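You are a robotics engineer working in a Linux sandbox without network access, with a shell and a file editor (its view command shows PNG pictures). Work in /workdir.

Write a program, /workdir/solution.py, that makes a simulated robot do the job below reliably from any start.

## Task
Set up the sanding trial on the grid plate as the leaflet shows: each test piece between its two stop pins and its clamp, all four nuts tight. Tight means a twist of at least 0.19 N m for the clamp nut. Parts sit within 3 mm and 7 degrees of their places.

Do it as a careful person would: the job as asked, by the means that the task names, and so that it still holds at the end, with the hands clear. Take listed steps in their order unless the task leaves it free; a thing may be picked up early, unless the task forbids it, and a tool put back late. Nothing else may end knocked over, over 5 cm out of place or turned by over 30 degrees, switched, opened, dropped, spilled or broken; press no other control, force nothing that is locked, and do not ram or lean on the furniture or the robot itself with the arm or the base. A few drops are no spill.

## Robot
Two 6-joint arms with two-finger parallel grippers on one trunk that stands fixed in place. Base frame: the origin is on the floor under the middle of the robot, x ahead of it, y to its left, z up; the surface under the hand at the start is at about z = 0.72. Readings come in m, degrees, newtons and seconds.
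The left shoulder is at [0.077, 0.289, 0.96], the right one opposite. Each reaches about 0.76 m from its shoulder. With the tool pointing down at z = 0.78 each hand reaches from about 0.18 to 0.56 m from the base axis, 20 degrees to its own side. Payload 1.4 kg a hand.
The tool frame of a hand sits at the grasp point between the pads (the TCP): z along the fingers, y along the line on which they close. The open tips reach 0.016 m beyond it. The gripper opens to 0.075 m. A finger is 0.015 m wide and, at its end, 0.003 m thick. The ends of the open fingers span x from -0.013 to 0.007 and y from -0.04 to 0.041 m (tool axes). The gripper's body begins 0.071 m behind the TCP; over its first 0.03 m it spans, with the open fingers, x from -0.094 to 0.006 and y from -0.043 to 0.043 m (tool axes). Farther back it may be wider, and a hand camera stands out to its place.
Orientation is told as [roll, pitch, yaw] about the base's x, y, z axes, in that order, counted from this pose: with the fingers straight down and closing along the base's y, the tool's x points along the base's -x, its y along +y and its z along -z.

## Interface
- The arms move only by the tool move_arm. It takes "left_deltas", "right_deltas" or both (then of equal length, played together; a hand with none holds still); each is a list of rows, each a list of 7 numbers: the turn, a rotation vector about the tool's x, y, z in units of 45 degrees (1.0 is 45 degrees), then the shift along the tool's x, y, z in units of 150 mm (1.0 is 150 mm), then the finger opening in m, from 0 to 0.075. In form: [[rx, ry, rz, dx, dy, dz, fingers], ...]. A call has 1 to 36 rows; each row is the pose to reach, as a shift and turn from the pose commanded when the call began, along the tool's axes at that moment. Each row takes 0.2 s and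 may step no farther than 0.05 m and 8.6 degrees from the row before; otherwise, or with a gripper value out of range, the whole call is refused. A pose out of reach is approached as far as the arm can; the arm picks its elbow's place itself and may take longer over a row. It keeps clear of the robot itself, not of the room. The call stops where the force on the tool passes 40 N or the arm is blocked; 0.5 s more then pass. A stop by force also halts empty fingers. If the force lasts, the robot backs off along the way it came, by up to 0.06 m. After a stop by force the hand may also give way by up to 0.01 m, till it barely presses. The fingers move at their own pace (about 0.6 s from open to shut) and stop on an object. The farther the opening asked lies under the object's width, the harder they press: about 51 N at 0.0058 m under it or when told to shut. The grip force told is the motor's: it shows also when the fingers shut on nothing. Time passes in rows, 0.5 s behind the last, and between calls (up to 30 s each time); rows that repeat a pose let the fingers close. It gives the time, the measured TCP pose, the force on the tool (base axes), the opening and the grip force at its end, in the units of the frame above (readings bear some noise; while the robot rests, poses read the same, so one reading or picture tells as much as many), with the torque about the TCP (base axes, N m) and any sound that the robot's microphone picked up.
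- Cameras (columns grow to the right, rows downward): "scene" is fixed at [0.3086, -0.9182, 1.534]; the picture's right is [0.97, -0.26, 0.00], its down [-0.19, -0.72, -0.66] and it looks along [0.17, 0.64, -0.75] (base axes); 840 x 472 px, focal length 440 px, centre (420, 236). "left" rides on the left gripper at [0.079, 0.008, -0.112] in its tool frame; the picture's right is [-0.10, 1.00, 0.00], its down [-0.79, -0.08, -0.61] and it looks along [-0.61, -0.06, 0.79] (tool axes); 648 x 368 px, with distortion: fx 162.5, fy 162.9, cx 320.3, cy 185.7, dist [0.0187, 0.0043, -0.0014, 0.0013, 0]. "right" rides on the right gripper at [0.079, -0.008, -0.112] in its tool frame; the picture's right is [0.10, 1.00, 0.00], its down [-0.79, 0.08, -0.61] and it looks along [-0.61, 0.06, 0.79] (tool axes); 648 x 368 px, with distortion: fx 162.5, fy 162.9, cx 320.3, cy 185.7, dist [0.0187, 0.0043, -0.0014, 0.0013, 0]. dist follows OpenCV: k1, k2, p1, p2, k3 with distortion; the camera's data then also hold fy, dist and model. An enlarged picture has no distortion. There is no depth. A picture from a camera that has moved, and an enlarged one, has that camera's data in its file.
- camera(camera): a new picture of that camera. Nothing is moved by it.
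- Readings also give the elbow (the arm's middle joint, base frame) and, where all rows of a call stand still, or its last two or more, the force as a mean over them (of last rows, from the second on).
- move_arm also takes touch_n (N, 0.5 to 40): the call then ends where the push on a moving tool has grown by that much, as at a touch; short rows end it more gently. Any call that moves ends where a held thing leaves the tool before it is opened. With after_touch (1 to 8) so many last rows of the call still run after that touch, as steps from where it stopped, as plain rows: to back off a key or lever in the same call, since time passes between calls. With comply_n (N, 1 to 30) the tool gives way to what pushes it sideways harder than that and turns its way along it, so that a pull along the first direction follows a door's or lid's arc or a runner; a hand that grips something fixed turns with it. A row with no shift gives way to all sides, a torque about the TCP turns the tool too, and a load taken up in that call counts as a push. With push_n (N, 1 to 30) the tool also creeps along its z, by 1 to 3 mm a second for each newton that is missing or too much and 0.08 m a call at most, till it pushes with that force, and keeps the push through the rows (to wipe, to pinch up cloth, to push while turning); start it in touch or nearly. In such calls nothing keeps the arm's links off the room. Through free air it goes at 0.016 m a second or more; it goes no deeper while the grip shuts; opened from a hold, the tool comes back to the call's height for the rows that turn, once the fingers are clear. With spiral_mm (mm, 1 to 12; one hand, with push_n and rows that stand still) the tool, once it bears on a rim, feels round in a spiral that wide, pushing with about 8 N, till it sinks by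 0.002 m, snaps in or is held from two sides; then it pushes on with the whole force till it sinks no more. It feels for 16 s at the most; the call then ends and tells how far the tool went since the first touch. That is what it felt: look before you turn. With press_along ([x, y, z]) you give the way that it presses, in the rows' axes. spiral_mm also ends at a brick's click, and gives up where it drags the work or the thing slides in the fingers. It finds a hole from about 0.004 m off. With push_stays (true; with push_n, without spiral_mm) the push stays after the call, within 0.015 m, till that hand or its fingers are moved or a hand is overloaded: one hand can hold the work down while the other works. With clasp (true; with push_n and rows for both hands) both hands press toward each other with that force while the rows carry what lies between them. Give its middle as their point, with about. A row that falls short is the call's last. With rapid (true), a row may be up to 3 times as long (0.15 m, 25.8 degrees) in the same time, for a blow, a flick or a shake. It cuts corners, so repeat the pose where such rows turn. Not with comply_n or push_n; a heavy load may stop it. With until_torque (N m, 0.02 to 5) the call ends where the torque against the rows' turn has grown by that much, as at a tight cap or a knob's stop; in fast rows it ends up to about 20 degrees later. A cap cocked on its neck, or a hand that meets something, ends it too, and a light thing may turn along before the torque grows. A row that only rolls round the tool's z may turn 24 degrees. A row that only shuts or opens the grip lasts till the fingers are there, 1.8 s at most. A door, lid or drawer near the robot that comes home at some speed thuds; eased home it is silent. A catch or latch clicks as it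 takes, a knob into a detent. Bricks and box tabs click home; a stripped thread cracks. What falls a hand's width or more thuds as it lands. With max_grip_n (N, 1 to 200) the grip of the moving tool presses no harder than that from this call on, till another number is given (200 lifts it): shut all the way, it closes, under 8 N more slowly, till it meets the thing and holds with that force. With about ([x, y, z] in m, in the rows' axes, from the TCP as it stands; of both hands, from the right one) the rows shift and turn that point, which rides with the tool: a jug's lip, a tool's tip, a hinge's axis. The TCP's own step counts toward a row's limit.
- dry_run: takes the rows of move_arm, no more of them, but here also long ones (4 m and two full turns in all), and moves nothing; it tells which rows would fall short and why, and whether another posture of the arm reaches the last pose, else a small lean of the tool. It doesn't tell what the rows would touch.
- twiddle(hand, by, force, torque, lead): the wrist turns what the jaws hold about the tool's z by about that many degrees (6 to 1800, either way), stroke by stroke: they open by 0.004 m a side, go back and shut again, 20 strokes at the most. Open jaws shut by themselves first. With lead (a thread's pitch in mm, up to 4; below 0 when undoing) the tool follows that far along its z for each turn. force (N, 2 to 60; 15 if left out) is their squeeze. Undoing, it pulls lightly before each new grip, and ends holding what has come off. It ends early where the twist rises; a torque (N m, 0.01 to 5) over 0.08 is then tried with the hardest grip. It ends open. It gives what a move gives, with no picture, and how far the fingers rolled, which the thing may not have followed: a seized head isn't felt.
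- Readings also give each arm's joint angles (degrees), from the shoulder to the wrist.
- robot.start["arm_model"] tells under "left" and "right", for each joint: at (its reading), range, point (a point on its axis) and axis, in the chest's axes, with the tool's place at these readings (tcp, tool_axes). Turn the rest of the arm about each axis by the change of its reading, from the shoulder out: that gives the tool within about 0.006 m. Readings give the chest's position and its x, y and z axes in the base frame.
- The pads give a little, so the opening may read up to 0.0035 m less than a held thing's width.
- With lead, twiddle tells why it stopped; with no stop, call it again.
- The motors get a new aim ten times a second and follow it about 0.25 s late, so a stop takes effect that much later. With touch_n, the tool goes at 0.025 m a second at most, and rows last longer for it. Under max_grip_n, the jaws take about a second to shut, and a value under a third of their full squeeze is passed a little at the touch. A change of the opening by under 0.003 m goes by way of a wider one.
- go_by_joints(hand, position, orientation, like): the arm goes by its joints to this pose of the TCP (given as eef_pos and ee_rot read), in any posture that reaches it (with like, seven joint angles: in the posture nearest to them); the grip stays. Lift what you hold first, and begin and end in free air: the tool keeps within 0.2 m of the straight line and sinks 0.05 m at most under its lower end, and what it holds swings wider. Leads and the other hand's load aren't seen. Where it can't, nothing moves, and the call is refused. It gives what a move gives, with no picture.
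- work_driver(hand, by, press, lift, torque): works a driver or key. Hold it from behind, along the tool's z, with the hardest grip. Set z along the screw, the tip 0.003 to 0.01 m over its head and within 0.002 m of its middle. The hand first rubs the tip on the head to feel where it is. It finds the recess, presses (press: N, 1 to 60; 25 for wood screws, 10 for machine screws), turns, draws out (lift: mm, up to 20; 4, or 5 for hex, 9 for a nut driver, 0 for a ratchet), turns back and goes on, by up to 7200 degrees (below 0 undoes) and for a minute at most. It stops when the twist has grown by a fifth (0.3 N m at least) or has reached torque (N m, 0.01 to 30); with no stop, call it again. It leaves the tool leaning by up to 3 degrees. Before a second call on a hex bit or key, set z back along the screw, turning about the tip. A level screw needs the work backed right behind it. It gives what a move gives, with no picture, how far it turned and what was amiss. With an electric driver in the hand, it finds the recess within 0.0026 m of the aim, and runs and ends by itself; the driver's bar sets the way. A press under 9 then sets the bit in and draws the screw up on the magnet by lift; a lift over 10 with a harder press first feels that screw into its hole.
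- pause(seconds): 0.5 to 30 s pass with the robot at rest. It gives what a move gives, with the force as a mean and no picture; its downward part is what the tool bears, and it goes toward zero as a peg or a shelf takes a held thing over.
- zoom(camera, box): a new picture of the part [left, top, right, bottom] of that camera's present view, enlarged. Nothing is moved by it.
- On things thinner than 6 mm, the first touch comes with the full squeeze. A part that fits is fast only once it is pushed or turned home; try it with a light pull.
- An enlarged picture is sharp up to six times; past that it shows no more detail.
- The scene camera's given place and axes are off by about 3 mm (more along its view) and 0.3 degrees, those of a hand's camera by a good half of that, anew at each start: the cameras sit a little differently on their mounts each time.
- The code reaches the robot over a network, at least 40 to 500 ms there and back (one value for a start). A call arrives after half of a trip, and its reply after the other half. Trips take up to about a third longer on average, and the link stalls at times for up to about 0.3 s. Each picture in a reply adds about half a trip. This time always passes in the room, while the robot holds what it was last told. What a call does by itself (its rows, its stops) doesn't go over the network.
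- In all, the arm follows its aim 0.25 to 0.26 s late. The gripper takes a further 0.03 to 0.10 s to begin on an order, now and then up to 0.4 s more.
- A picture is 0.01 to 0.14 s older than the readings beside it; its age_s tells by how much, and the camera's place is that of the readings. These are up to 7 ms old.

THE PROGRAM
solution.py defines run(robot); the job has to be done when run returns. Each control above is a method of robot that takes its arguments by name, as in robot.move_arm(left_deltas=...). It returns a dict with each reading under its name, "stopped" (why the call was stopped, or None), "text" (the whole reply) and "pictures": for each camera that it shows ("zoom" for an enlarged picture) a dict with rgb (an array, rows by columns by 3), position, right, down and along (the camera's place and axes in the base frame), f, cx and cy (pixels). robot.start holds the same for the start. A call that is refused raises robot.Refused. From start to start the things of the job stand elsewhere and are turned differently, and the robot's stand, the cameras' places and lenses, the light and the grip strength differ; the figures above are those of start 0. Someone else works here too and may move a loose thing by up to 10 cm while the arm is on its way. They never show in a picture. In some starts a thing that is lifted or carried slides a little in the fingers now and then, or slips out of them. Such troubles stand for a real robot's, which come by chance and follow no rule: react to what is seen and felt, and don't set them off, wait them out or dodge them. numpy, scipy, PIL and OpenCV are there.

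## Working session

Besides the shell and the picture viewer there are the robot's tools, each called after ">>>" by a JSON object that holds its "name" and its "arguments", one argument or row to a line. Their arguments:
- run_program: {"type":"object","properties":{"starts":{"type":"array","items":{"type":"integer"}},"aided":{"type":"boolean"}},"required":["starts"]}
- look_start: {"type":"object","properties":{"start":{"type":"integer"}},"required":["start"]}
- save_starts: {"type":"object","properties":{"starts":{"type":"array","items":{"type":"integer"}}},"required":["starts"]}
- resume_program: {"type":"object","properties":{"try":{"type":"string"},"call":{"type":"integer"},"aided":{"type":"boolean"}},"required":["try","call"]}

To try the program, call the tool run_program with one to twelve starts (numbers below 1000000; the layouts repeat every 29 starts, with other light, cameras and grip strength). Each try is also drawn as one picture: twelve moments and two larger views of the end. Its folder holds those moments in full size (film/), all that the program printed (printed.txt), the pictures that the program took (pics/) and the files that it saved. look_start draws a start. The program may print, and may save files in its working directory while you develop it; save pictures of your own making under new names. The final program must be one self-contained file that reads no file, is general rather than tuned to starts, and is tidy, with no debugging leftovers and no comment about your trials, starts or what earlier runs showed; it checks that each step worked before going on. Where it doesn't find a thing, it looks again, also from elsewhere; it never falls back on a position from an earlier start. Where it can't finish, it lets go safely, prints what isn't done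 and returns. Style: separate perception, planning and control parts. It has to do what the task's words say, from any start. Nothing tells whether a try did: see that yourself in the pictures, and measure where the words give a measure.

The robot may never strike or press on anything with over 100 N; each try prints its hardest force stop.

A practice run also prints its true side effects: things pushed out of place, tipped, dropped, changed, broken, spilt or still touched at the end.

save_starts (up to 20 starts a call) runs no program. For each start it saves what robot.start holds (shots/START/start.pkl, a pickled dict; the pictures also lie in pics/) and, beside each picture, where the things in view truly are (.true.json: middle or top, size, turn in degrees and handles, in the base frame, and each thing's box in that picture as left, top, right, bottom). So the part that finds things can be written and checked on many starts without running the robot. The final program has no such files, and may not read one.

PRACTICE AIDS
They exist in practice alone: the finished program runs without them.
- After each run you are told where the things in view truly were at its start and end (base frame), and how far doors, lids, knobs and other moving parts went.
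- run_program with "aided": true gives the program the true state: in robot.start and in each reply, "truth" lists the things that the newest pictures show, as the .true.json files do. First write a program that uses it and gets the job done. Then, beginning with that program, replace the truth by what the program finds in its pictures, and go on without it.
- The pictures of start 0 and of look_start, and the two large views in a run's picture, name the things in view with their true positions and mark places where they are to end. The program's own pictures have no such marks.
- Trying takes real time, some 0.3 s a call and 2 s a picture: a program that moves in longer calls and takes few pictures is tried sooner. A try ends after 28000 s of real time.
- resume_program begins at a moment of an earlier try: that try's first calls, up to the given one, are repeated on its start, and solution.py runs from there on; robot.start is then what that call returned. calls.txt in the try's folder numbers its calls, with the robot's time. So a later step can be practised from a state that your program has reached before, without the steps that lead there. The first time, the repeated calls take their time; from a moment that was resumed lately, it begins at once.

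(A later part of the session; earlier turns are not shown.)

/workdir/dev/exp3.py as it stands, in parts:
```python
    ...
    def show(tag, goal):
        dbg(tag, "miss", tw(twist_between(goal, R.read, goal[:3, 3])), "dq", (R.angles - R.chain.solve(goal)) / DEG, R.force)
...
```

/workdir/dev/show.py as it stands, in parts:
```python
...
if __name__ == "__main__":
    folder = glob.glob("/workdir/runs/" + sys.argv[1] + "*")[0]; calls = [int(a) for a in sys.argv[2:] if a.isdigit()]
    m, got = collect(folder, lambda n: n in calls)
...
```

>>> {"name": "run_program", "arguments": {
  "starts": [3,12,7]
}}

```text
start 3: the program ran to its end; ended at 1123 s after 669 calls; force stops 0; side effects: none; picture: runs/022_start3/film.png
truly, at the start (base frame, m): beech test piece middle [0.412, 0.038, 0.734], turned -85.0 degrees; stop pin middle [0.623, -0.484, 0.743], turned -110.0 degrees; stop pin middle [0.609, -0.522, 0.743], turned -110.0 degrees; side clamp middle [0.328, -0.453, 0.725], turned -67.0 degrees; primed test piece middle [0.367, 0.153, 0.734], turned -102.0 degrees; stop pin middle [0.595, -0.559, 0.743], turned -110.0 degrees; stop pin middle [0.581, -0.597, 0.743], turned -110.0 degrees; side clamp middle [0.302, -0.52, 0.725], turned -103.0 degrees; brass test piece middle [0.645, -0.063, 0.734], turned -25.0 degrees; stop pin middle [0.66, -0.498, 0.743], turned -110.0 degrees; stop pin middle [0.646, -0.535, 0.743], turned -110.0 degrees; side clamp middle [0.488, -0.509, 0.725], turned 175.0 degrees; lacquered test piece middle [0.542, 0.137, 0.734], turned 142.0 degrees; stop pin middle [0.632, -0.573, 0.743], turned -110.0 degrees; stop pin middle [0.619, -0.61, 0.743], turned -110.0 degrees; side clamp middle [0.407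, -0.513, 0.725], turned -95.0 degrees
truly, at the end (base frame, m): beech test piece middle [0.488, -0.056, 0.75], turned -90.0 degrees; stop pin middle [0.53, -0.137, 0.738], turned -75.0 degrees; stop pin middle [0.53, -0.168, 0.738], turned -76.0 degrees; side clamp middle [0.328, -0.453, 0.725], turned -67.0 degrees; primed test piece middle [0.474, -0.15, 0.75], turned -90.0 degrees; stop pin middle [0.562, -0.04, 0.738], turned -60.0 degrees; stop pin middle [0.466, -0.232, 0.738], turned -60.0 degrees; side clamp middle [0.302, -0.52, 0.725], turned -103.0 degrees; brass test piece middle [0.645, -0.063, 0.734], turned -25.0 degrees; stop pin middle [0.466, -0.264, 0.738], turned -75.0 degrees; stop pin middle [0.498, -0.328, 0.738], turned -91.0 degrees; side clamp middle [0.488, -0.509, 0.725], turned 175.0 degrees; lacquered test piece middle [0.542, 0.137, 0.734], turned 142.0 degrees; stop pin middle [0.562, -0.072, 0.738], turned -76.0 degrees; stop pin middle [0.498, -0.36, 0.738], turned -76.0 degrees; side clamp middle [0.407, -0.513, 0.725], turned -95.0 degrees
Stopped: no loose primed test piece was found
Not done: primed test piece at B
Not done: brass test piece at C
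Not done: lacquered test piece at D
Not done: clamp at A
Not done: clamp at B
Not done: clamp at C
Not done: clamp at D
Not done: nut at A
Not done: nut at B
Not done: nut at C
Not done: nut at D

start 12: the program ran to its end; ended at 441 s after 389 calls; force stops 0; side effects: none; picture: runs/022_start12/film.png
truly, at the start (base frame, m): beech test piece middle [0.269, 0.15, 0.734], turned -106.0 degrees; stop pin middle [0.571, -0.215, 0.743], turned -108.0 degrees; stop pin middle [0.559, -0.253, 0.743], turned -108.0 degrees; side clamp middle [0.221, -0.32, 0.725], turned -104.0 degrees; primed test piece middle [0.253, 0.237, 0.734], turned -84.0 degrees; stop pin middle [0.546, -0.291, 0.743], turned -108.0 degrees; stop pin middle [0.534, -0.329, 0.743], turned -108.0 degrees; side clamp middle [0.266, -0.452, 0.725], turned -86.0 degrees; brass test piece middle [0.57, 0.036, 0.734], turned -52.0 degrees; stop pin middle [0.609, -0.227, 0.743], turned -108.0 degrees; stop pin middle [0.597, -0.265, 0.743], turned -108.0 degrees; side clamp middle [0.304, -0.324, 0.725], turned -84.0 degrees; lacquered test piece middle [0.449, 0.142, 0.734], turned -69.0 degrees; stop pin middle [0.584, -0.303, 0.743], turned -108.0 degrees; stop pin middle [0.572, -0.341, 0.743], turned -108.0 degrees; side clamp middle [0.452, -0.347, 0.725], turned -2.0 degrees
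truly, at the end (base frame, m): beech test piece middle [0.39, 0.043, 0.75], turned -90.0 degrees; stop pin middle [0.43, -0.068, 0.738], turned 150.0 degrees; stop pin middle [0.43, -0.036, 0.738], turned -75.0 degrees; side clamp middle [0.221, -0.32, 0.725], turned -104.0 degrees; primed test piece middle [0.253, 0.237, 0.734], turned -84.0 degrees; stop pin middle [0.462, 0.028, 0.738], turned -45.0 degrees; stop pin middle [0.462, 0.06, 0.738], turned -60.0 degrees; side clamp middle [0.266, -0.452, 0.725], turned -86.0 degrees; brass test piece middle [0.57, 0.036, 0.734], turned -52.0 degrees; stop pin middle [0.398, -0.26, 0.738], turned -120.0 degrees; stop pin middle [0.398, -0.228, 0.738], turned -104.0 degrees; side clamp middle [0.304, -0.324, 0.725], turned -84.0 degrees; lacquered test piece middle [0.449, 0.142, 0.734], turned -69.0 degrees; stop pin middle [0.366, -0.164, 0.738], turned -90.0 degrees; stop pin middle [0.366, -0.132, 0.738], turned -75.0 degrees; side clamp middle [0.452, -0.347, 0.725], turned -2.0 degrees
Stopped: no way was found to bring the primed test piece to its place
Not done: primed test piece at B
Not done: brass test piece at C
Not done: lacquered test piece at D
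Not done: clamp at A
Not done: clamp at B
Not done: clamp at C
Not done: clamp at D
Not done: nut at A
Not done: nut at B
Not done: nut at C
Not done: nut at D

start 7: the program ran to its end; ended at 1040 s after 756 calls; force stops 0; side effects: none; picture: runs/022_start7/film.png
truly, at the start (base frame, m): beech test piece middle [0.27, 0.135, 0.734], turned -95.0 degrees; stop pin middle [0.509, -0.352, 0.743], turned -78.0 degrees; stop pin middle [0.518, -0.391, 0.743], turned -78.0 degrees; side clamp middle [0.212, -0.371, 0.725], turned -113.0 degrees; primed test piece middle [0.327, 0.277, 0.734], turned -77.0 degrees; stop pin middle [0.526, -0.43, 0.743], turned -78.0 degrees; stop pin middle [0.534, -0.469, 0.743], turned -78.0 degrees; side clamp middle [0.213, -0.475, 0.725], turned -74.0 degrees; brass test piece middle [0.428, 0.157, 0.734], turned -105.0 degrees; stop pin middle [0.549, -0.344, 0.743], turned -78.0 degrees; stop pin middle [0.557, -0.383, 0.743], turned -78.0 degrees; side clamp middle [0.414, -0.33, 0.725], turned -69.0 degrees; lacquered test piece middle [0.584, 0.241, 0.734], turned -164.0 degrees; stop pin middle [0.565, -0.422, 0.743], turned -78.0 degrees; stop pin middle [0.573, -0.461, 0.743], turned -78.0 degrees; side clamp middle [0.312, -0.475, 0.725], turned -9.0 degrees
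truly, at the end (base frame, m): beech test piece middle [0.39, 0.043, 0.75], turned -90.0 degrees; stop pin middle [0.462, 0.06, 0.738], turned -29.0 degrees; stop pin middle [0.462, 0.028, 0.738], turned -29.0 degrees; side clamp middle [0.212, -0.371, 0.725], turned -113.0 degrees; primed test piece middle [0.372, -0.051, 0.75], turned -90.0 degrees; stop pin middle [0.43, -0.068, 0.738], turned -15.0 degrees; stop pin middle [0.366, -0.164, 0.738], turned -45.0 degrees; side clamp middle [0.213, -0.475, 0.725], turned -74.0 degrees; brass test piece middle [0.428, 0.157, 0.734], turned -105.0 degrees; stop pin middle [0.43, -0.036, 0.738], turned -30.0 degrees; stop pin middle [0.366, -0.132, 0.738], turned -44.0 degrees; side clamp middle [0.414, -0.33, 0.725], turned -69.0 degrees; lacquered test piece middle [0.584, 0.241, 0.734], turned -164.0 degrees; stop pin middle [0.398, -0.228, 0.738], turned -60.0 degrees; stop pin middle [0.398, -0.26, 0.738], turned -60.0 degrees; side clamp middle [0.312, -0.475, 0.725], turned -9.0 degrees
Stopped: no loose primed test piece was found
Not done: primed test piece at B
Not done: brass test piece at C
Not done: lacquered test piece at D
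Not done: clamp at A
Not done: clamp at B
Not done: clamp at C
Not done: clamp at D
Not done: nut at A
Not done: nut at B
Not done: nut at C
Not done: nut at D
```

```bash
cd /workdir; for d in runs/022*; do echo == $d; cat $d/printed.txt; grep -E "STEP|!!|Trace|Error|measured|>>" $d/dbg.txt | cut -c1-200; done
```

```text
== runs/022_start12
Stopped: no way was found to bring the primed test piece to its place
Not done: primed test piece at B
Not done: brass test piece at C
Not done: lacquered test piece at D
Not done: clamp at A
Not done: clamp at B
Not done: clamp at C
Not done: clamp at D
Not done: nut at A
Not done: nut at B
Not done: nut at C
Not done: nut at D
#46 77s STEP stop pin A
#72 109s    measured stop pin [0.1  0.18 0.2  0.07 0.06 0.  ] 0.91
#72 109s STEP stop pin A
#103 146s    measured stop pin [ 0.62 -0.04 -0.53  0.02  0.01  0.  ] 0.95
#103 146s STEP stop pin B
#136 182s    measured stop pin [ 0.06  0.4  -0.4   0.03  0.   -0.  ] 0.93
#136 182s STEP stop pin B
#164 218s    measured stop pin [ 0.6  -0.2  -1.19  0.11 -0.01  0.  ] 0.96
#164 218s STEP stop pin C
#191 252s    measured stop pin [ 0.75 -0.11 -0.78  0.06 -0.   -0.  ] 0.98
#191 252s STEP stop pin C
#216 282s    measured stop pin [ 0.14  0.12 -0.23  0.05  0.01  0.  ] 0.99
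#216 282s STEP stop pin D
#290 354s    measured stop pin [ 0.35 -0.09 -0.03  0.01 -0.01 -0.  ] 0.96
#290 354s STEP stop pin D
#319 388s    measured stop pin [ 0.44  0.06 -0.32  0.03 -0.02 -0.  ] 0.97
#319 388s STEP beech test piece A
#348 425s    measured beech test piece [ 1.01 -0.61 -0.11  0.01 -0.1  -0.03] 0.87
#348 425s STEP primed test piece B
#350 431s         >> dry_run {} -> None ["right hand would fall short: row 9, 13, 14, 15, 17 (row 9: the arm can't take that pose from this posture; short by 0.096 m and 326.0 degrees; another posture
#351 431s         >> dry_run {} -> None ["right hand would fall short: row 14, 15, 16, 17, 18, 19 (row 14: the arm would meet the robot's body; short by 0.022 m and 2.0 degrees; another posture of the
#352 431s         >> dry_run {} -> None ["left hand would fall short: row 12 (row 12: the arm would meet the robot's body; short by 0.013 m and 0.0 degrees; another posture of the arm reaches the last
#353 431s         >> dry_run {} -> None ["right hand would fall short: row 14, 15, 16, 17, 18, 19, 20, 21 (row 14: the arm would meet the robot's body; short by 0.006 m and 1.0 degrees; another postur
#354 431s         >> dry_run {} -> None ["left hand would fall short: row 12 (row 12: the arm would meet the robot's body; short by 0.032 m and 0.0 degrees; another posture of the arm reaches the last
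#354 431s !! no way was found to bring the primed test piece to its place
#354 431s STEP primed test piece B
#355 431s         >> dry_run {} -> None ["right hand would fall short: row 9, 13, 14, 15, 17 (row 9: the arm can't take that pose from this posture; short by 0.096 m and 326.0 degrees; another posture
#356 431s         >> dry_run {} -> None ["right hand would fall short: row 14, 15, 16, 17, 18, 19 (row 14: the arm would meet the robot's body; short by 0.022 m and 2.0 degrees; another posture of the
#357 431s         >> dry_run {} -> None ["left hand would fall short: row 12 (row 12: the arm would meet the robot's body; short by 0.013 m and 0.0 degrees; another posture of the arm reaches the last
#358 431s         >> dry_run {} -> None ["right hand would fall short: row 14, 15, 16, 17, 18, 19, 20, 21 (row 14: the arm would meet the robot's body; short by 0.006 m and 1.0 degrees; another postur
#359 431s         >> dry_run {} -> None ["left hand would fall short: row 12 (row 12: the arm would meet the robot's body; short by 0.032 m and 0.0 degrees; another posture of the arm reaches the last
#359 431s !! no way was found to bring the primed test piece to its place
#359 431s STEP primed test piece B
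#360 431s         >> dry_run {} -> None ["right hand would fall short: row 9, 13, 14, 15, 17 (row 9: the arm can't take that pose from this posture; short by 0.096 m and 326.0 degrees; another posture
#361 431s         >> dry_run {} -> None ["right hand would fall short: row 14, 15, 16, 17, 18, 19 (row 14: the arm would meet the robot's body; short by 0.022 m and 2.0 degrees; another posture of the
#362 431s         >> dry_run {} -> None ["left hand would fall short: row 12 (row 12: the arm would meet the robot's body; short by 0.013 m and 0.0 degrees; another posture of the arm reaches the last
#363 431s         >> dry_run {} -> None ["right hand would fall short: row 14, 15, 16, 17, 18, 19, 20, 21 (row 14: the arm would meet the robot's body; short by 0.006 m and 1.0 degrees; another postur
#364 431s         >> dry_run {} -> None ["left hand would fall short: row 12 (row 12: the arm would meet the robot's body; short by 0.032 m and 0.0 degrees; another posture of the arm reaches the last
#364 431s !! no way was found to bring the primed test piece to its place
#364 431s STEP primed test piece B
#365 431s         >> dry_run {} -> None ["right hand would fall short: row 9, 13, 14, 15, 17 (row 9: the arm can't take that pose from this posture; short by 0.096 m and 326.0 degrees; another posture
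#366 431s         >> dry_run {} -> None ["right hand would fall short: row 14, 15, 16, 17, 18, 19 (row 14: the arm would meet the robot's body; short by 0.022 m and 2.0 degrees; another posture of the
#367 431s         >> dry_run {} -> None ["left hand would fall short: row 12 (row 12: the arm would meet the robot's body; short by 0.013 m and 0.0 degrees; another posture of the arm reaches the last
#368 431s         >> dry_run {} -> None ["right hand would fall short: row 14, 15, 16, 17, 18, 19, 20, 21 (row 14: the arm would meet the robot's body; short by 0.006 m and 1.0 degrees; another postur
#369 431s         >> dry_run {} -> None ["left hand would fall short: row 12 (row 12: the arm would meet the robot's body; short by 0.032 m and 0.0 degrees; another posture of the arm reaches the last
#369 431s !! no way was found to bring the primed test piece to its place
#369 431s STEP primed test piece B
#370 431s         >> dry_run {} -> None ["right hand would fall short: row 9, 13, 14, 15, 17 (row 9: the arm can't take that pose from this posture; short by 0.096 m and 326.0 degrees; another posture
#371 431s         >> dry_run {} -> None ["right hand would fall short: row 14, 15, 16, 17, 18, 19 (row 14: the arm would meet the robot's body; short by 0.022 m and 2.0 degrees; another posture of the
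#372 431s         >> dry_run {} -> None ["left hand would fall short: row 12 (row 12: the arm would meet the robot's body; short by 0.013 m and 0.0 degrees; another posture of the arm reaches the last
#373 431s         >> dry_run {} -> None ["right hand would fall short: row 14, 15, 16, 17, 18, 19, 20, 21 (row 14: the arm would meet the robot's body; short by 0.006 m and 1.0 degrees; another postur
#374 431s         >> dry_run {} -> None ["left hand would fall short: row 12 (row 12: the arm would meet the robot's body; short by 0.032 m and 0.0 degrees; another posture of the arm reaches the last
#374 431s !! no way was found to bring the primed test piece to its place
#374 431s STEP primed test piece B
#375 431s         >> dry_run {} -> None ["right hand would fall short: row 9, 13, 14, 15, 17 (row 9: the arm can't take that pose from this posture; short by 0.096 m and 326.0 degrees; another posture
#376 431s         >> dry_run {} -> None ["right hand would fall short: row 14, 15, 16, 17, 18, 19 (row 14: the arm would meet the robot's body; short by 0.022 m and 2.0 degrees; another posture of the
#377 431s         >> dry_run {} -> None ["left hand would fall short: row 12 (row 12: the arm would meet the robot's body; short by 0.013 m and 0.0 degrees; another posture of the arm reaches the last
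#378 431s         >> dry_run {} -> None ["right hand would fall short: row 14, 15, 16, 17, 18, 19, 20, 21 (row 14: the arm would meet the robot's body; short by 0.006 m and 1.0 degrees; another postur
#379 431s         >> dry_run {} -> None ["left hand would fall short: row 12 (row 12: the arm would meet the robot's body; short by 0.032 m and 0.0 degrees; another posture of the arm reaches the last
#379 431s !! no way was found to bring the primed test piece to its place
#379 431s STEP primed test piece B
#380 431s         >> dry_run {} -> None ["right hand would fall short: row 9, 13, 14, 15, 17 (row 9: the arm can't take that pose from this posture; short by 0.096 m and 326.0 degrees; another posture
#381 431s         >> dry_run {} -> None ["right hand would fall short: row 14, 15, 16, 17, 18, 19 (row 14: the arm would meet the robot's body; short by 0.022 m and 2.0 degrees; another posture of the
#382 431s         >> dry_run {} -> None ["left hand would fall short: row 12 (row 12: the arm would meet the robot's body; short by 0.013 m and 0.0 degrees; another posture of the arm reaches the last
#383 431s         >> dry_run {} -> None ["right hand would fall short: row 14, 15, 16, 17, 18, 19, 20, 21 (row 14: the arm would meet the robot's body; short by 0.006 m and 1.0 degrees; another postur
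#384 431s         >> dry_run {} -> None ["left hand would fall short: row 12 (row 12: the arm would meet the robot's body; short by 0.032 m and 0.0 degrees; another posture of the arm reaches the last
#384 431s !! no way was found to bring the primed test piece to its place
#384 431s STEP primed test piece B
#385 431s         >> dry_run {} -> None ["right hand would fall short: row 9, 13, 14, 15, 17 (row 9: the arm can't take that pose from this posture; short by 0.096 m and 326.0 degrees; another posture
#386 431s         >> dry_run {} -> None ["right hand would fall short: row 14, 15, 16, 17, 18, 19 (row 14: the arm would meet the robot's body; short by 0.022 m and 2.0 degrees; another posture of the
#387 431s         >> dry_run {} -> None ["left hand would fall short: row 12 (row 12: the arm would meet the robot's body; short by 0.013 m and 0.0 degrees; another posture of the arm reaches the last
#388 431s         >> dry_run {} -> None ["right hand would fall short: row 14, 15, 16, 17, 18, 19, 20, 21 (row 14: the arm would meet the robot's body; short by 0.006 m and 1.0 degrees; another postur
#389 431s         >> dry_run {} -> None ["left hand would fall short: row 12 (row 12: the arm would meet the robot's body; short by 0.032 m and 0.0 degrees; another posture of the arm reaches the last
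#389 431s !! no way was found to bring the primed test piece to its place
== runs/022_start3
Stopped: no loose primed test piece was found
Not done: primed test piece at B
Not done: brass test piece at C
Not done: lacquered test piece at D
Not done: clamp at A
Not done: clamp at B
Not done: clamp at C
Not done: clamp at D
Not done: nut at A
Not done: nut at B
Not done: nut at C
Not done: nut at D
#42 75s STEP stop pin A
#102 147s    measured stop pin [ 0.47 -0.46  0.37  0.05  0.03  0.  ] 0.95
#102 147s STEP stop pin A
#127 184s    measured stop pin [ 0.09 -0.02  0.42  0.02 -0.   -0.  ] 0.79
#127 184s STEP stop pin B
#154 221s    measured stop pin [ 0.43 -0.64  0.13  0.02  0.   -0.  ] 0.89
#154 221s STEP stop pin B
#199 278s    measured stop pin [ 0.28 -0.46  0.12  0.02  0.    0.  ] 0.95
#199 278s STEP stop pin C
#223 313s    measured stop pin [ 0.37 -0.52  0.19  0.03  0.   -0.  ] 0.9
#223 313s STEP stop pin C
#250 350s    measured stop pin [ 0.36  0.12  0.2   0.01 -0.   -0.  ] 0.87
#250 350s STEP stop pin D
#284 396s    measured stop pin [ 0.27  0.05 -0.02  0.01 -0.    0.  ] 0.95
#284 396s STEP stop pin D
#310 432s    measured stop pin [ 0.08 -0.14  0.37  0.   -0.01 -0.  ] 0.76
#310 432s STEP beech test piece A
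#339 470s    measured beech test piece [-1.21 -0.07 -0.42 -0.02  0.12  0.47] 0.87
#339 470s STEP primed test piece B
#342 475s !! the primed test piece is not where it was seen
#342 475s STEP primed test piece B
#374 514s    measured primed test piece [ 4.91  0.    0.1  -0.   -0.01  0.04] 0.13
#374 514s !! the primed test piece is not to be seen at its place
#374 514s STEP primed test piece B
#428 625s !! no loose primed test piece was found
#428 625s STEP primed test piece B
#476 723s !! no loose primed test piece was found
#476 723s STEP primed test piece B
#524 820s !! no loose primed test piece was found
#524 820s STEP primed test piece B
#572 919s !! no loose primed test piece was found
#572 919s STEP primed test piece B
#620 1020s !! no loose primed test piece was found
#620 1020s STEP primed test piece B
#668 1119s !! no loose primed test piece was found
== runs/022_start7
Stopped: no loose primed test piece was found
Not done: primed test piece at B
Not done: brass test piece at C
Not done: lacquered test piece at D
Not done: clamp at A
Not done: clamp at B
Not done: clamp at C
Not done: clamp at D
Not done: nut at A
Not done: nut at B
Not done: nut at C
Not done: nut at D
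#46 71s STEP stop pin A
#92 115s    measured stop pin [ 0.09  0.05 -0.11  0.06  0.07 -0.  ] 0.9
#92 115s STEP stop pin A
#120 145s    measured stop pin [0.19 0.31 0.06 0.07 0.07 0.  ] 0.89
#120 145s STEP stop pin B
#162 184s    measured stop pin [ 0.86  0.07 -0.63  0.03 -0.01 -0.  ] 0.84
#162 184s STEP stop pin B
#226 246s    measured stop pin [ 0.26  0.33 -0.79  0.04  0.02  0.  ] 0.86
#226 246s STEP stop pin C
#251 275s    measured stop pin [ 1.16 -0.03 -0.84  0.07 -0.01 -0.  ] 0.93
#251 275s STEP stop pin C
#286 310s    measured stop pin [ 0.76  0.23 -1.24  0.08 -0.02  0.  ] 0.89
#286 310s STEP stop pin D
#315 341s    measured stop pin [ 0.6  -0.49 -0.08  0.03  0.   -0.  ] 0.72
#315 341s STEP stop pin D
#344 371s    measured stop pin [ 0.07  0.02 -0.4   0.03  0.01  0.  ] 0.78
#344 371s STEP beech test piece A
#348 378s !! the beech test piece is not where it was seen
#348 378s STEP beech test piece A
#378 412s    measured beech test piece [ 0.53 -0.71 -0.58 -0.    0.11 -0.06] 0.94
#378 412s STEP primed test piece B
#414 446s    measured primed test piece [0. 0. 0. 0. 0. 0.] 0.0
#414 446s !! the primed test piece is not to be seen at its place
#414 446s STEP primed test piece B
#467 536s !! no loose primed test piece was found
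#467 536s STEP primed test piece B
#515 618s !! no loose primed test piece was found
#515 618s STEP primed test piece B
#563 700s !! no loose primed test piece was found
#563 700s STEP primed test piece B
#611 783s !! no loose primed test piece was found
#611 783s STEP primed test piece B
#659 867s !! no loose primed test piece was found
#659 867s STEP primed test piece B
#707 952s !! no loose primed test piece was found
#707 952s STEP primed test piece B
#755 1037s !! no loose primed test piece was found
```

```bash
cd /workdir && sed -n '/^#342 475s STEP/,/^#374/p' runs/022_start3/dbg.txt | grep -v "move miss" | cut -c1-170; sed -n '/^#378 412s STEP/,/^#414/p' runs/022_start7/dbg.txt | grep -E "hold|measured|spot" | cut -c1-170; sed -i 's/folder = glob.glob("\/workdir\/runs\/" + sys.argv\[1\] + "\*")\[0\]/folder = sorted(glob.glob("\/workdir\/runs\/" + sys.argv[1] + "*"))[0]/' dev/show.py
```

```text
#342 475s STEP primed test piece B
#342 475s       leg right final cost 1.5 tilts [30, 30] yaws -11 0 width 0.05
#345 478s       plate [-2.45  0.86 -1.47  0.17  0.55  0.15] sd [0.51 0.5  0.58] 0.44 1
#346 478s       spot [-1.9   0.17  2.    0.16  0.23  0.05] 0.78 z -13.9
#348 480s       spot [ 0.16 -0.35 -0.01  0.23  0.25  0.06] 0.75 z -13.9
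#349 483s       settle [ 1.22  2.07  4.95  0.42 -0.37  0.15] [ -7.1 -10.    2.6]
#350 484s       settle [-0.53 -0.72 -4.04 -0.29  0.12 -0.1 ] [-1.4 -1.3 -1.6]
#351 486s       settle [-1.32 -1.93  0.08 -0.27  0.11  0.  ] [0.1 0.7 1.8]
#352 487s       settle [-0.51 -0.82 -0.06 -0.05 -0.05  0.01] [ 1.1  1.2 -0.9]
#353 487s       spot [-0.24  0.51  1.14  0.28  0.35  0.22] 0.65 z -12.7
#354 489s       closed 0.0495 [ 1.4  0.5 -0.1]
#355 489s       hold [-0.3   0.19  0.51 -0.49  0.47  0.29] 0.67
#355 489s       hold [-0.39  0.23  0.69 -0.51  0.47  0.24] 0.75
#356 493s       lifted 0.0495 [-0.5 -0.3 -2.5]
#358 496s       plate [-0.39  1.02 -0.01  0.48  0.17 -0.05] sd [0.25 0.2  0.16] 1.0 12
#359 496s       hold [ 0.25 -0.4   0.21  0.14  0.07  0.2 ] 0.03
#359 496s       hold [ 0.22 -0.05  0.92  0.02  0.51  0.01] 0.03
#362 500s       plate [ 0.24  0.2  -0.04  0.16  0.01 -0.03] sd [0.25 0.17 0.14] 0.98 12
#362 500s       line up 7 [ 1.88  0.23 -5.72  0.12 -0.22  0.  ] [-4.2 -1.4  2.4]
#364 502s       plate [-0.06  0.1  -0.02  0.05  0.05  0.  ] sd [0.21 0.14 0.13] 0.87 13
#364 502s       line up 3 [ 1.36 -0.04 -2.76  0.14 -0.18 -0.15] [-2.9 -0.8  0.1]
#366 504s       plate [-0.01 -0.2   0.03 -0.01  0.04 -0.03] sd [0.2  0.13 0.12] 1.0 14
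#366 504s       line up 0 [-1.77 -0.94 -0.64 -0.05  0.36 -0.13] [-2.2 -0.8  0.1]
#368 506s       plate [-0.1   0.34 -0.22  0.08  0.05  0.05] sd [0.2  0.13 0.12] 1.0 11
#368 506s       line up -0.7 [-0.88 -0.72  0.94 -0.07  0.1   0.13] [-6.2 -2.8  1.7]
#370 510s       sink -3 [ 2.31  1.5  -0.29  0.05 -0.07 -0.18] [-0.5  0.   2.6]
#373 514s       plate [-0.06  0.84  0.5   0.23  0.02 -0.01] sd [0.16 0.13 0.15] 0.94 19
#374 514s    measured primed test piece [ 4.91  0.    0.1  -0.   -0.01  0.04] 0.13
#382 415s       spot [ 0.58 -0.07 -3.03  0.01  0.07 -0.03] 0.79 z -19.2
#384 417s       spot [ 0.13 -1.2   0.57 -0.03  0.08 -0.11] 0.87 z -18.7
#387 420s       spot [-0.36  0.02  0.86 -0.01  0.13  0.05] 0.85 z -17.8
#389 421s       hold [-0.63  0.06  0.96 -0.41  0.48 -0.2 ] 0.85
#389 421s       hold [-0.77  0.08  1.19 -0.42  0.44 -0.25] 0.81
#393 428s       hold [ 0.05 -0.05  0.01 -0.03  0.01  0.12] 0.25
#393 428s       hold [ 0.23 -0.07  0.05  0.07 -0.32  0.07] 0.23
#414 446s    measured primed test piece [0. 0. 0. 0. 0. 0.] 0.0
```

```bash
cd /workdir && python3 dev/show.py 022_start3 339 346 359 374 && cp pics/show.png /tmp/a.png && python3 dev/show.py 022_start7 378 387 393 414 && python3 -c "
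import cv2,numpy as np
cv2.imwrite('pics/show.png', np.r_[cv2.imread('/tmp/a.png'),cv2.imread('pics/show.png')])"
```

```text
(no output)
```

View /workdir/pics/show.png

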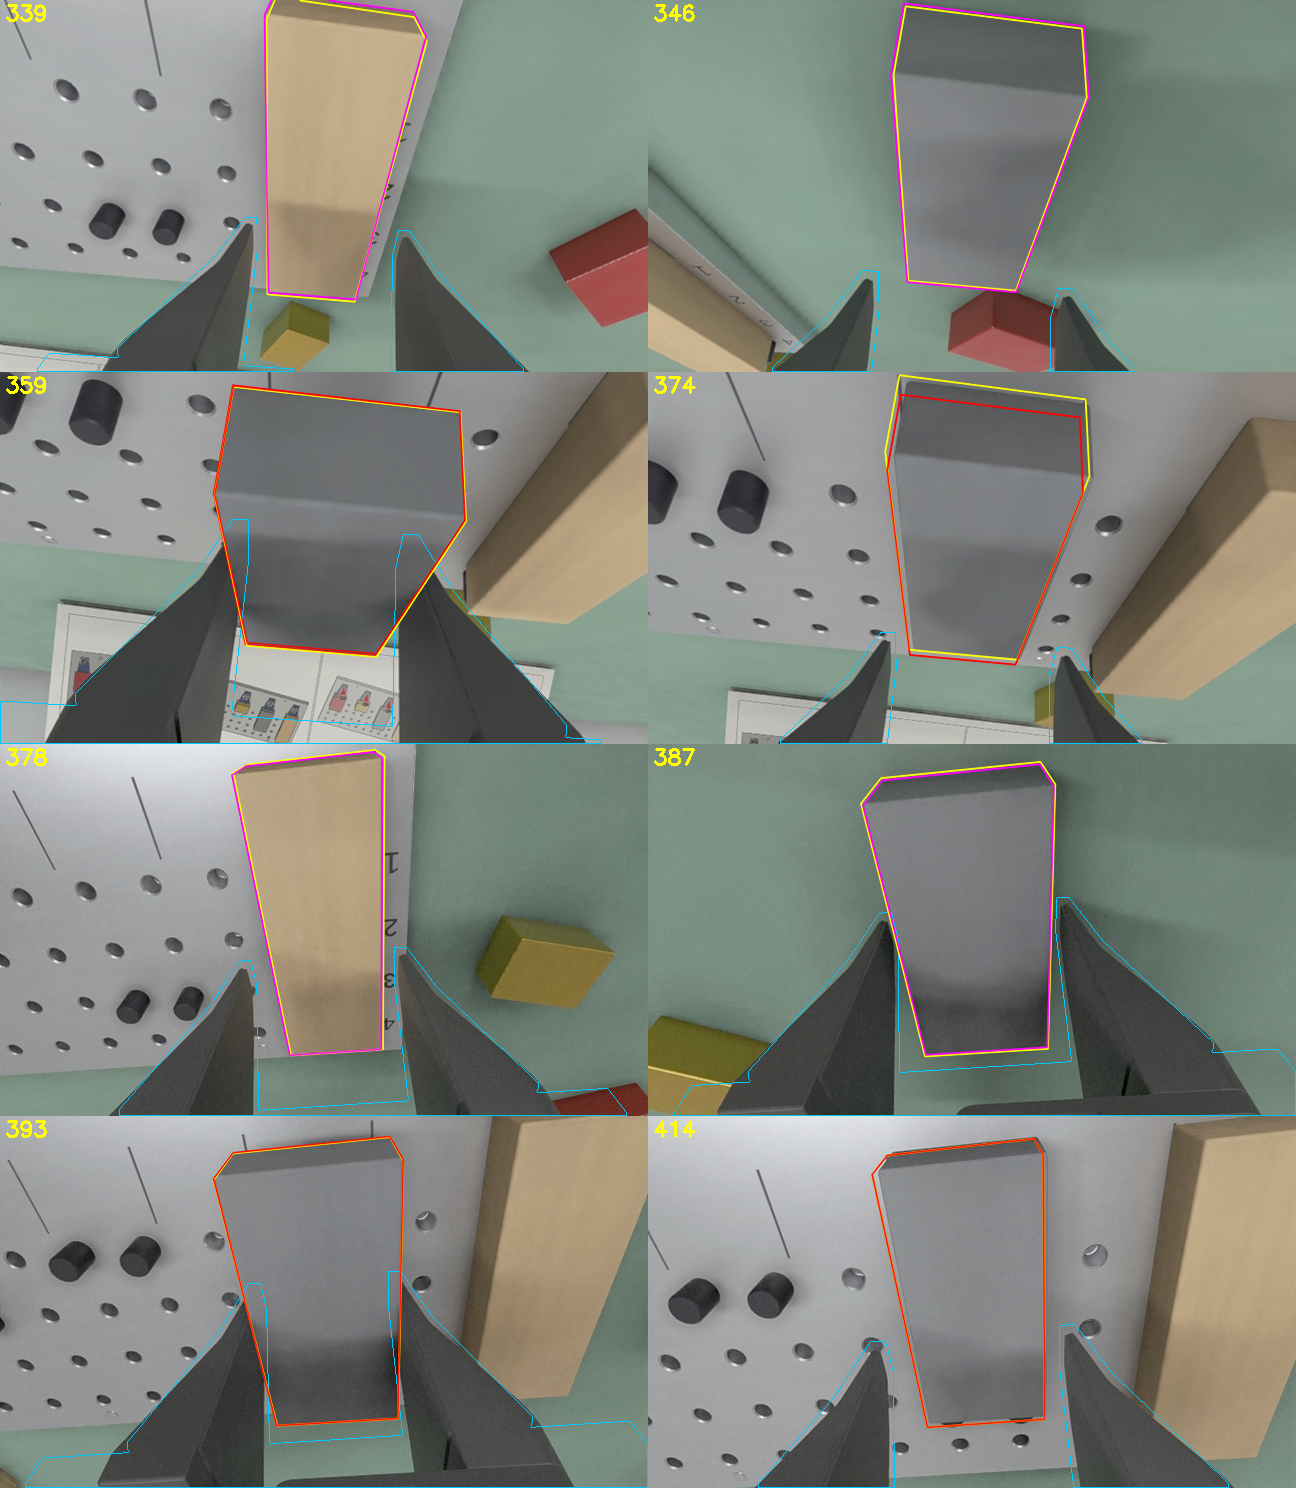

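```bash
cd /workdir && sed -n '/^#348 425s STEP/,/^#354 431s STEP/p' runs/022_start12/dbg.txt | cut -c1-330; grep "leg " runs/022*/dbg.txt | grep -v "^runs/022_start12/dbg.txt:#3[5-9]" | awk '{$1="";$2="";print}' | cut -c1-100 | column -c 220; ls shots | head -30
```

```text
#348 425s STEP primed test piece B
#348 425s       leg right final cost 3.3 tilts [-20, -20] yaws -174 0 width 0.05
#349 431s          move miss [-2.   -1.17  2.4  -0.03  0.42  0.03] way 531 [1.4 1.6 1.1]
#350 431s         >> dry_run {} -> None ["right hand would fall short: row 9, 13, 14, 15, 17 (row 9: the arm can't take that pose from this posture; short by 0.096 m and 326.0 degrees; another posture of the arm reaches the last pose)"]
#350 431s       leg right final cost 5.5 tilts [40, 40] yaws 6 0 width 0.05
#351 431s         >> dry_run {} -> None ["right hand would fall short: row 14, 15, 16, 17, 18, 19 (row 14: the arm would meet the robot's body; short by 0.022 m and 2.0 degrees; another posture of the arm reaches the last pose)"]
#351 431s       leg left final cost 5.6 tilts [0, 0] yaws 6 0 width 0.05
#352 431s         >> dry_run {} -> None ["left hand would fall short: row 12 (row 12: the arm would meet the robot's body; short by 0.013 m and 0.0 degrees; another posture of the arm reaches the last pose)"]
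#352 431s       leg right final cost 7.0 tilts [50, 50] yaws 6 0 width 0.05
#353 431s         >> dry_run {} -> None ["right hand would fall short: row 14, 15, 16, 17, 18, 19, 20, 21 (row 14: the arm would meet the robot's body; short by 0.006 m and 1.0 degrees; another posture of the arm reaches the last pose)"]
#353 431s       leg left final cost 7.3 tilts [10, 10] yaws 6 0 width 0.05
#354 431s         >> dry_run {} -> None ["left hand would fall short: row 12 (row 12: the arm would meet the robot's body; short by 0.032 m and 0.0 degrees; another posture of the arm reaches the last pose)"]
#354 431s !! no way was found to bring the primed test piece to its place
#354 431s STEP primed test piece B
0
1
10
11
12
13
14
2
3
4
5
6
7
8
9bash: column: command not found
```

```bash
cd /workdir && for s in 3 7; do grep " leg " runs/022_start$s/dbg.txt | awk '{$1="";$2="";$3="";print}' | cut -c1-80 | paste -sd'|' ; done; for s in 3 7 12; do echo; grep -E "STEP|sink|hold" runs/022_start$s/dbg.txt | grep -B0 -E "STEP|sink" | head -44| awk '{ if ($3=="STEP") printf "\n%s ", $1; else {gsub(/\[ */,""); printf "| %s: %s %s z%s ", $4,$5,$6,$7} }' | cut -c1-330; done
```

```text
   right final cost 1.0 tilts [30, 30] yaws -20 30 width 0.013000000000000001|   right final cost 1.8 tilts [40, 40] yaws -20 15 width 0.013000000000000001|   right final cost 1.0 tilts [30, 30] yaws -20 15 width 0.013000000000000001|   right final cost 1.0 tilts [30, 30] yaws -20 15 width 0.013000000000000001|   right final cost 1.0 tilts [30, 30] yaws -35 15 width 0.013000000000000001|   right final cost 1.8 tilts [40, 40] yaws -20 15 width 0.013000000000000001|   right final cost 1.8 tilts [40, 40] yaws -20 0 width 0.013000000000000001|   right final cost 1.8 tilts [40, 40] yaws -35 0 width 0.013000000000000001|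   right final cost 0.2 tilts [10, 10] yaws 5 0 width 0.05|   right final cost 1.6 tilts [30, 30] yaws -12 0 width 0.05|   right final cost 1.5 tilts [30, 30] yaws -11 0 width 0.05
   right final cost 0.4 tilts [20, 20] yaws -3 45 width 0.013000000000000001|   right final cost 0.4 tilts [20, 20] yaws -3 45 width 0.013000000000000001|   right final cost 0.1 tilts [10, 10] yaws -3 45 width 0.013000000000000001|   right final cost 0.1 tilts [10, 10] yaws -18 45 width 0.013000000000000001|   right final cost 0.1 tilts [10, 10] yaws -3 30 width 0.013000000000000001|   right final cost 0.2 tilts [10, 10] yaws -18 15 width 0.013000000000000001|   right final cost 0.4 tilts [20, 20] yaws -3 15 width 0.013000000000000001|   right final cost 0.5 tilts [20, 20] yaws -18 0 width 0.013000000000000001|   left final cost 0.5 tilts [-10, -10] yaws -5 0 width 0.05|   left final cost 0.0 tilts [0, 0] yaws -4 0 width 0.05|   left final cost 0.2 tilts [0, 0] yaws 13 0 width 0.05


#42 | :   z | 4: 3.57 1.86 z11.5 | :   z | 4: 2.4 2.38 z12.52 | :   z | 4: -1.31 -1.5 z7.2 | -3: -1. -1.28 z0.59 
#102 | :   z | 4: -0.98 -0.37 z3.45 | -3: -0.51 0.01 z0.55 
#127 | :   z | 4: -0.7 -0.97 z5.02 | -3: -0.44 -0.93 z0.35 
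#154 | :   z | 4: 0.17 0.43 z10.05 | :   z | 4: -0.47 -1.42 z3.38 | -3: 0.09 -1.53 z0.73 
#199 | :   z | 4: -0.14 -0.48 z5.38 | -3: 0.31 -0.51 z0.64 
#223 | :   z | 4: -1.11 -0.3 z3.32 | -3: -0.19 -0.14 z0.76 
#250 | :   z | 4: 7.03 -1.49 z11.86 | :   z | 4: -1.12 -0.34 z2.28 | -3: -0.76 -0.44 z0.17 
#284 | :   z | 4: -0.08 0.12 z2.99 | -3: 0.1 -0.41 z0.15 
#310 | :   z | -3: -1.15 -0.21 z-0.61 
#339 


#46 | :   z | 4: 1.6 0.73 z11.88 | :   z | 4: -0.45 -0.05 z1.11 | -3: -0.72 0.01 z0.22 
#92 | :   z | 4: 0.09 0.62 z6.22 | -3: 0.39 0.69 z0.32 
#120 | :   z | 4: -0.23 0.05 z3.76 | -3: 0.02 -0.22 z0.8 
#162 | :   z | 4: 1.57 -0.19 z9.71 | :   z | 4: -1.5 0.54 z11.84 | :   z | 4: -1.08 -1.75 z11.73 | :   z | 4: -2.48 -0.83 z12.18 | :   z | 4: 0.02 0.19 z3.64 | -3: -0.31 0.3 z0.69 
#226 | :   z | 4: 0.85 0.15 z4.85 | -3: 1.27 0.23 z0.46 
#251 | :   z | 4: 0.38 0.22 z4.46 | -3: 0.4 0.51 z0.65 
#286 | :   z | 4: 0.56 -0.24 z4.15 | -3: 0.82 -0.52 z0.37 
#315 | :   z | 4: -0.13 0.1 z3.78 | -3: 0.3 -0.02 z0.51 
#344 
#348 


#46 | :   z | 4: -1.02 -0.32 z6.92 | -3: -0.56 0.59 z1.17 
#72 | :   z | 4: -0.14 -2.05 z11.13 | :   z | 4: -0.25 -0.19 z0.4 | -3: -0.1 -0.34 z0.17 
#103 | :   z | 4: -1.2 -0.62 z3.91 | -3: -0.86 -0.32 z0.97 
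#136 | :   z | 4: 0.05 -0.23 z4.47 | -3: 0.23 -0.16 z0.48 
#164 | :   z | 4: -0.15 -0.68 z3.41 | -3: -0.01 -0.56 z0.87 
#191 | :   z | 4: -0.54 -0.17 z4.17 | -3: -0.73 0.52 z0.98 
#216 | :   z | 4: 1.51 0.77 z12.08 | :   z | 4: 2.13 1.09 z12.16 | :   z | 4: 1.51 -0.72 z12.34 | :   z | 4: -0.44 -0.08 z5.11 | -3: -0.39 -0.18 z0.91 
#290 | :   z | 4: -0.88 0.13 z5.09 | -3: -0.5 0.05 z0.94 
#319 | :   z | -3: 0.98 -1.47 z2.02 
#348 
```

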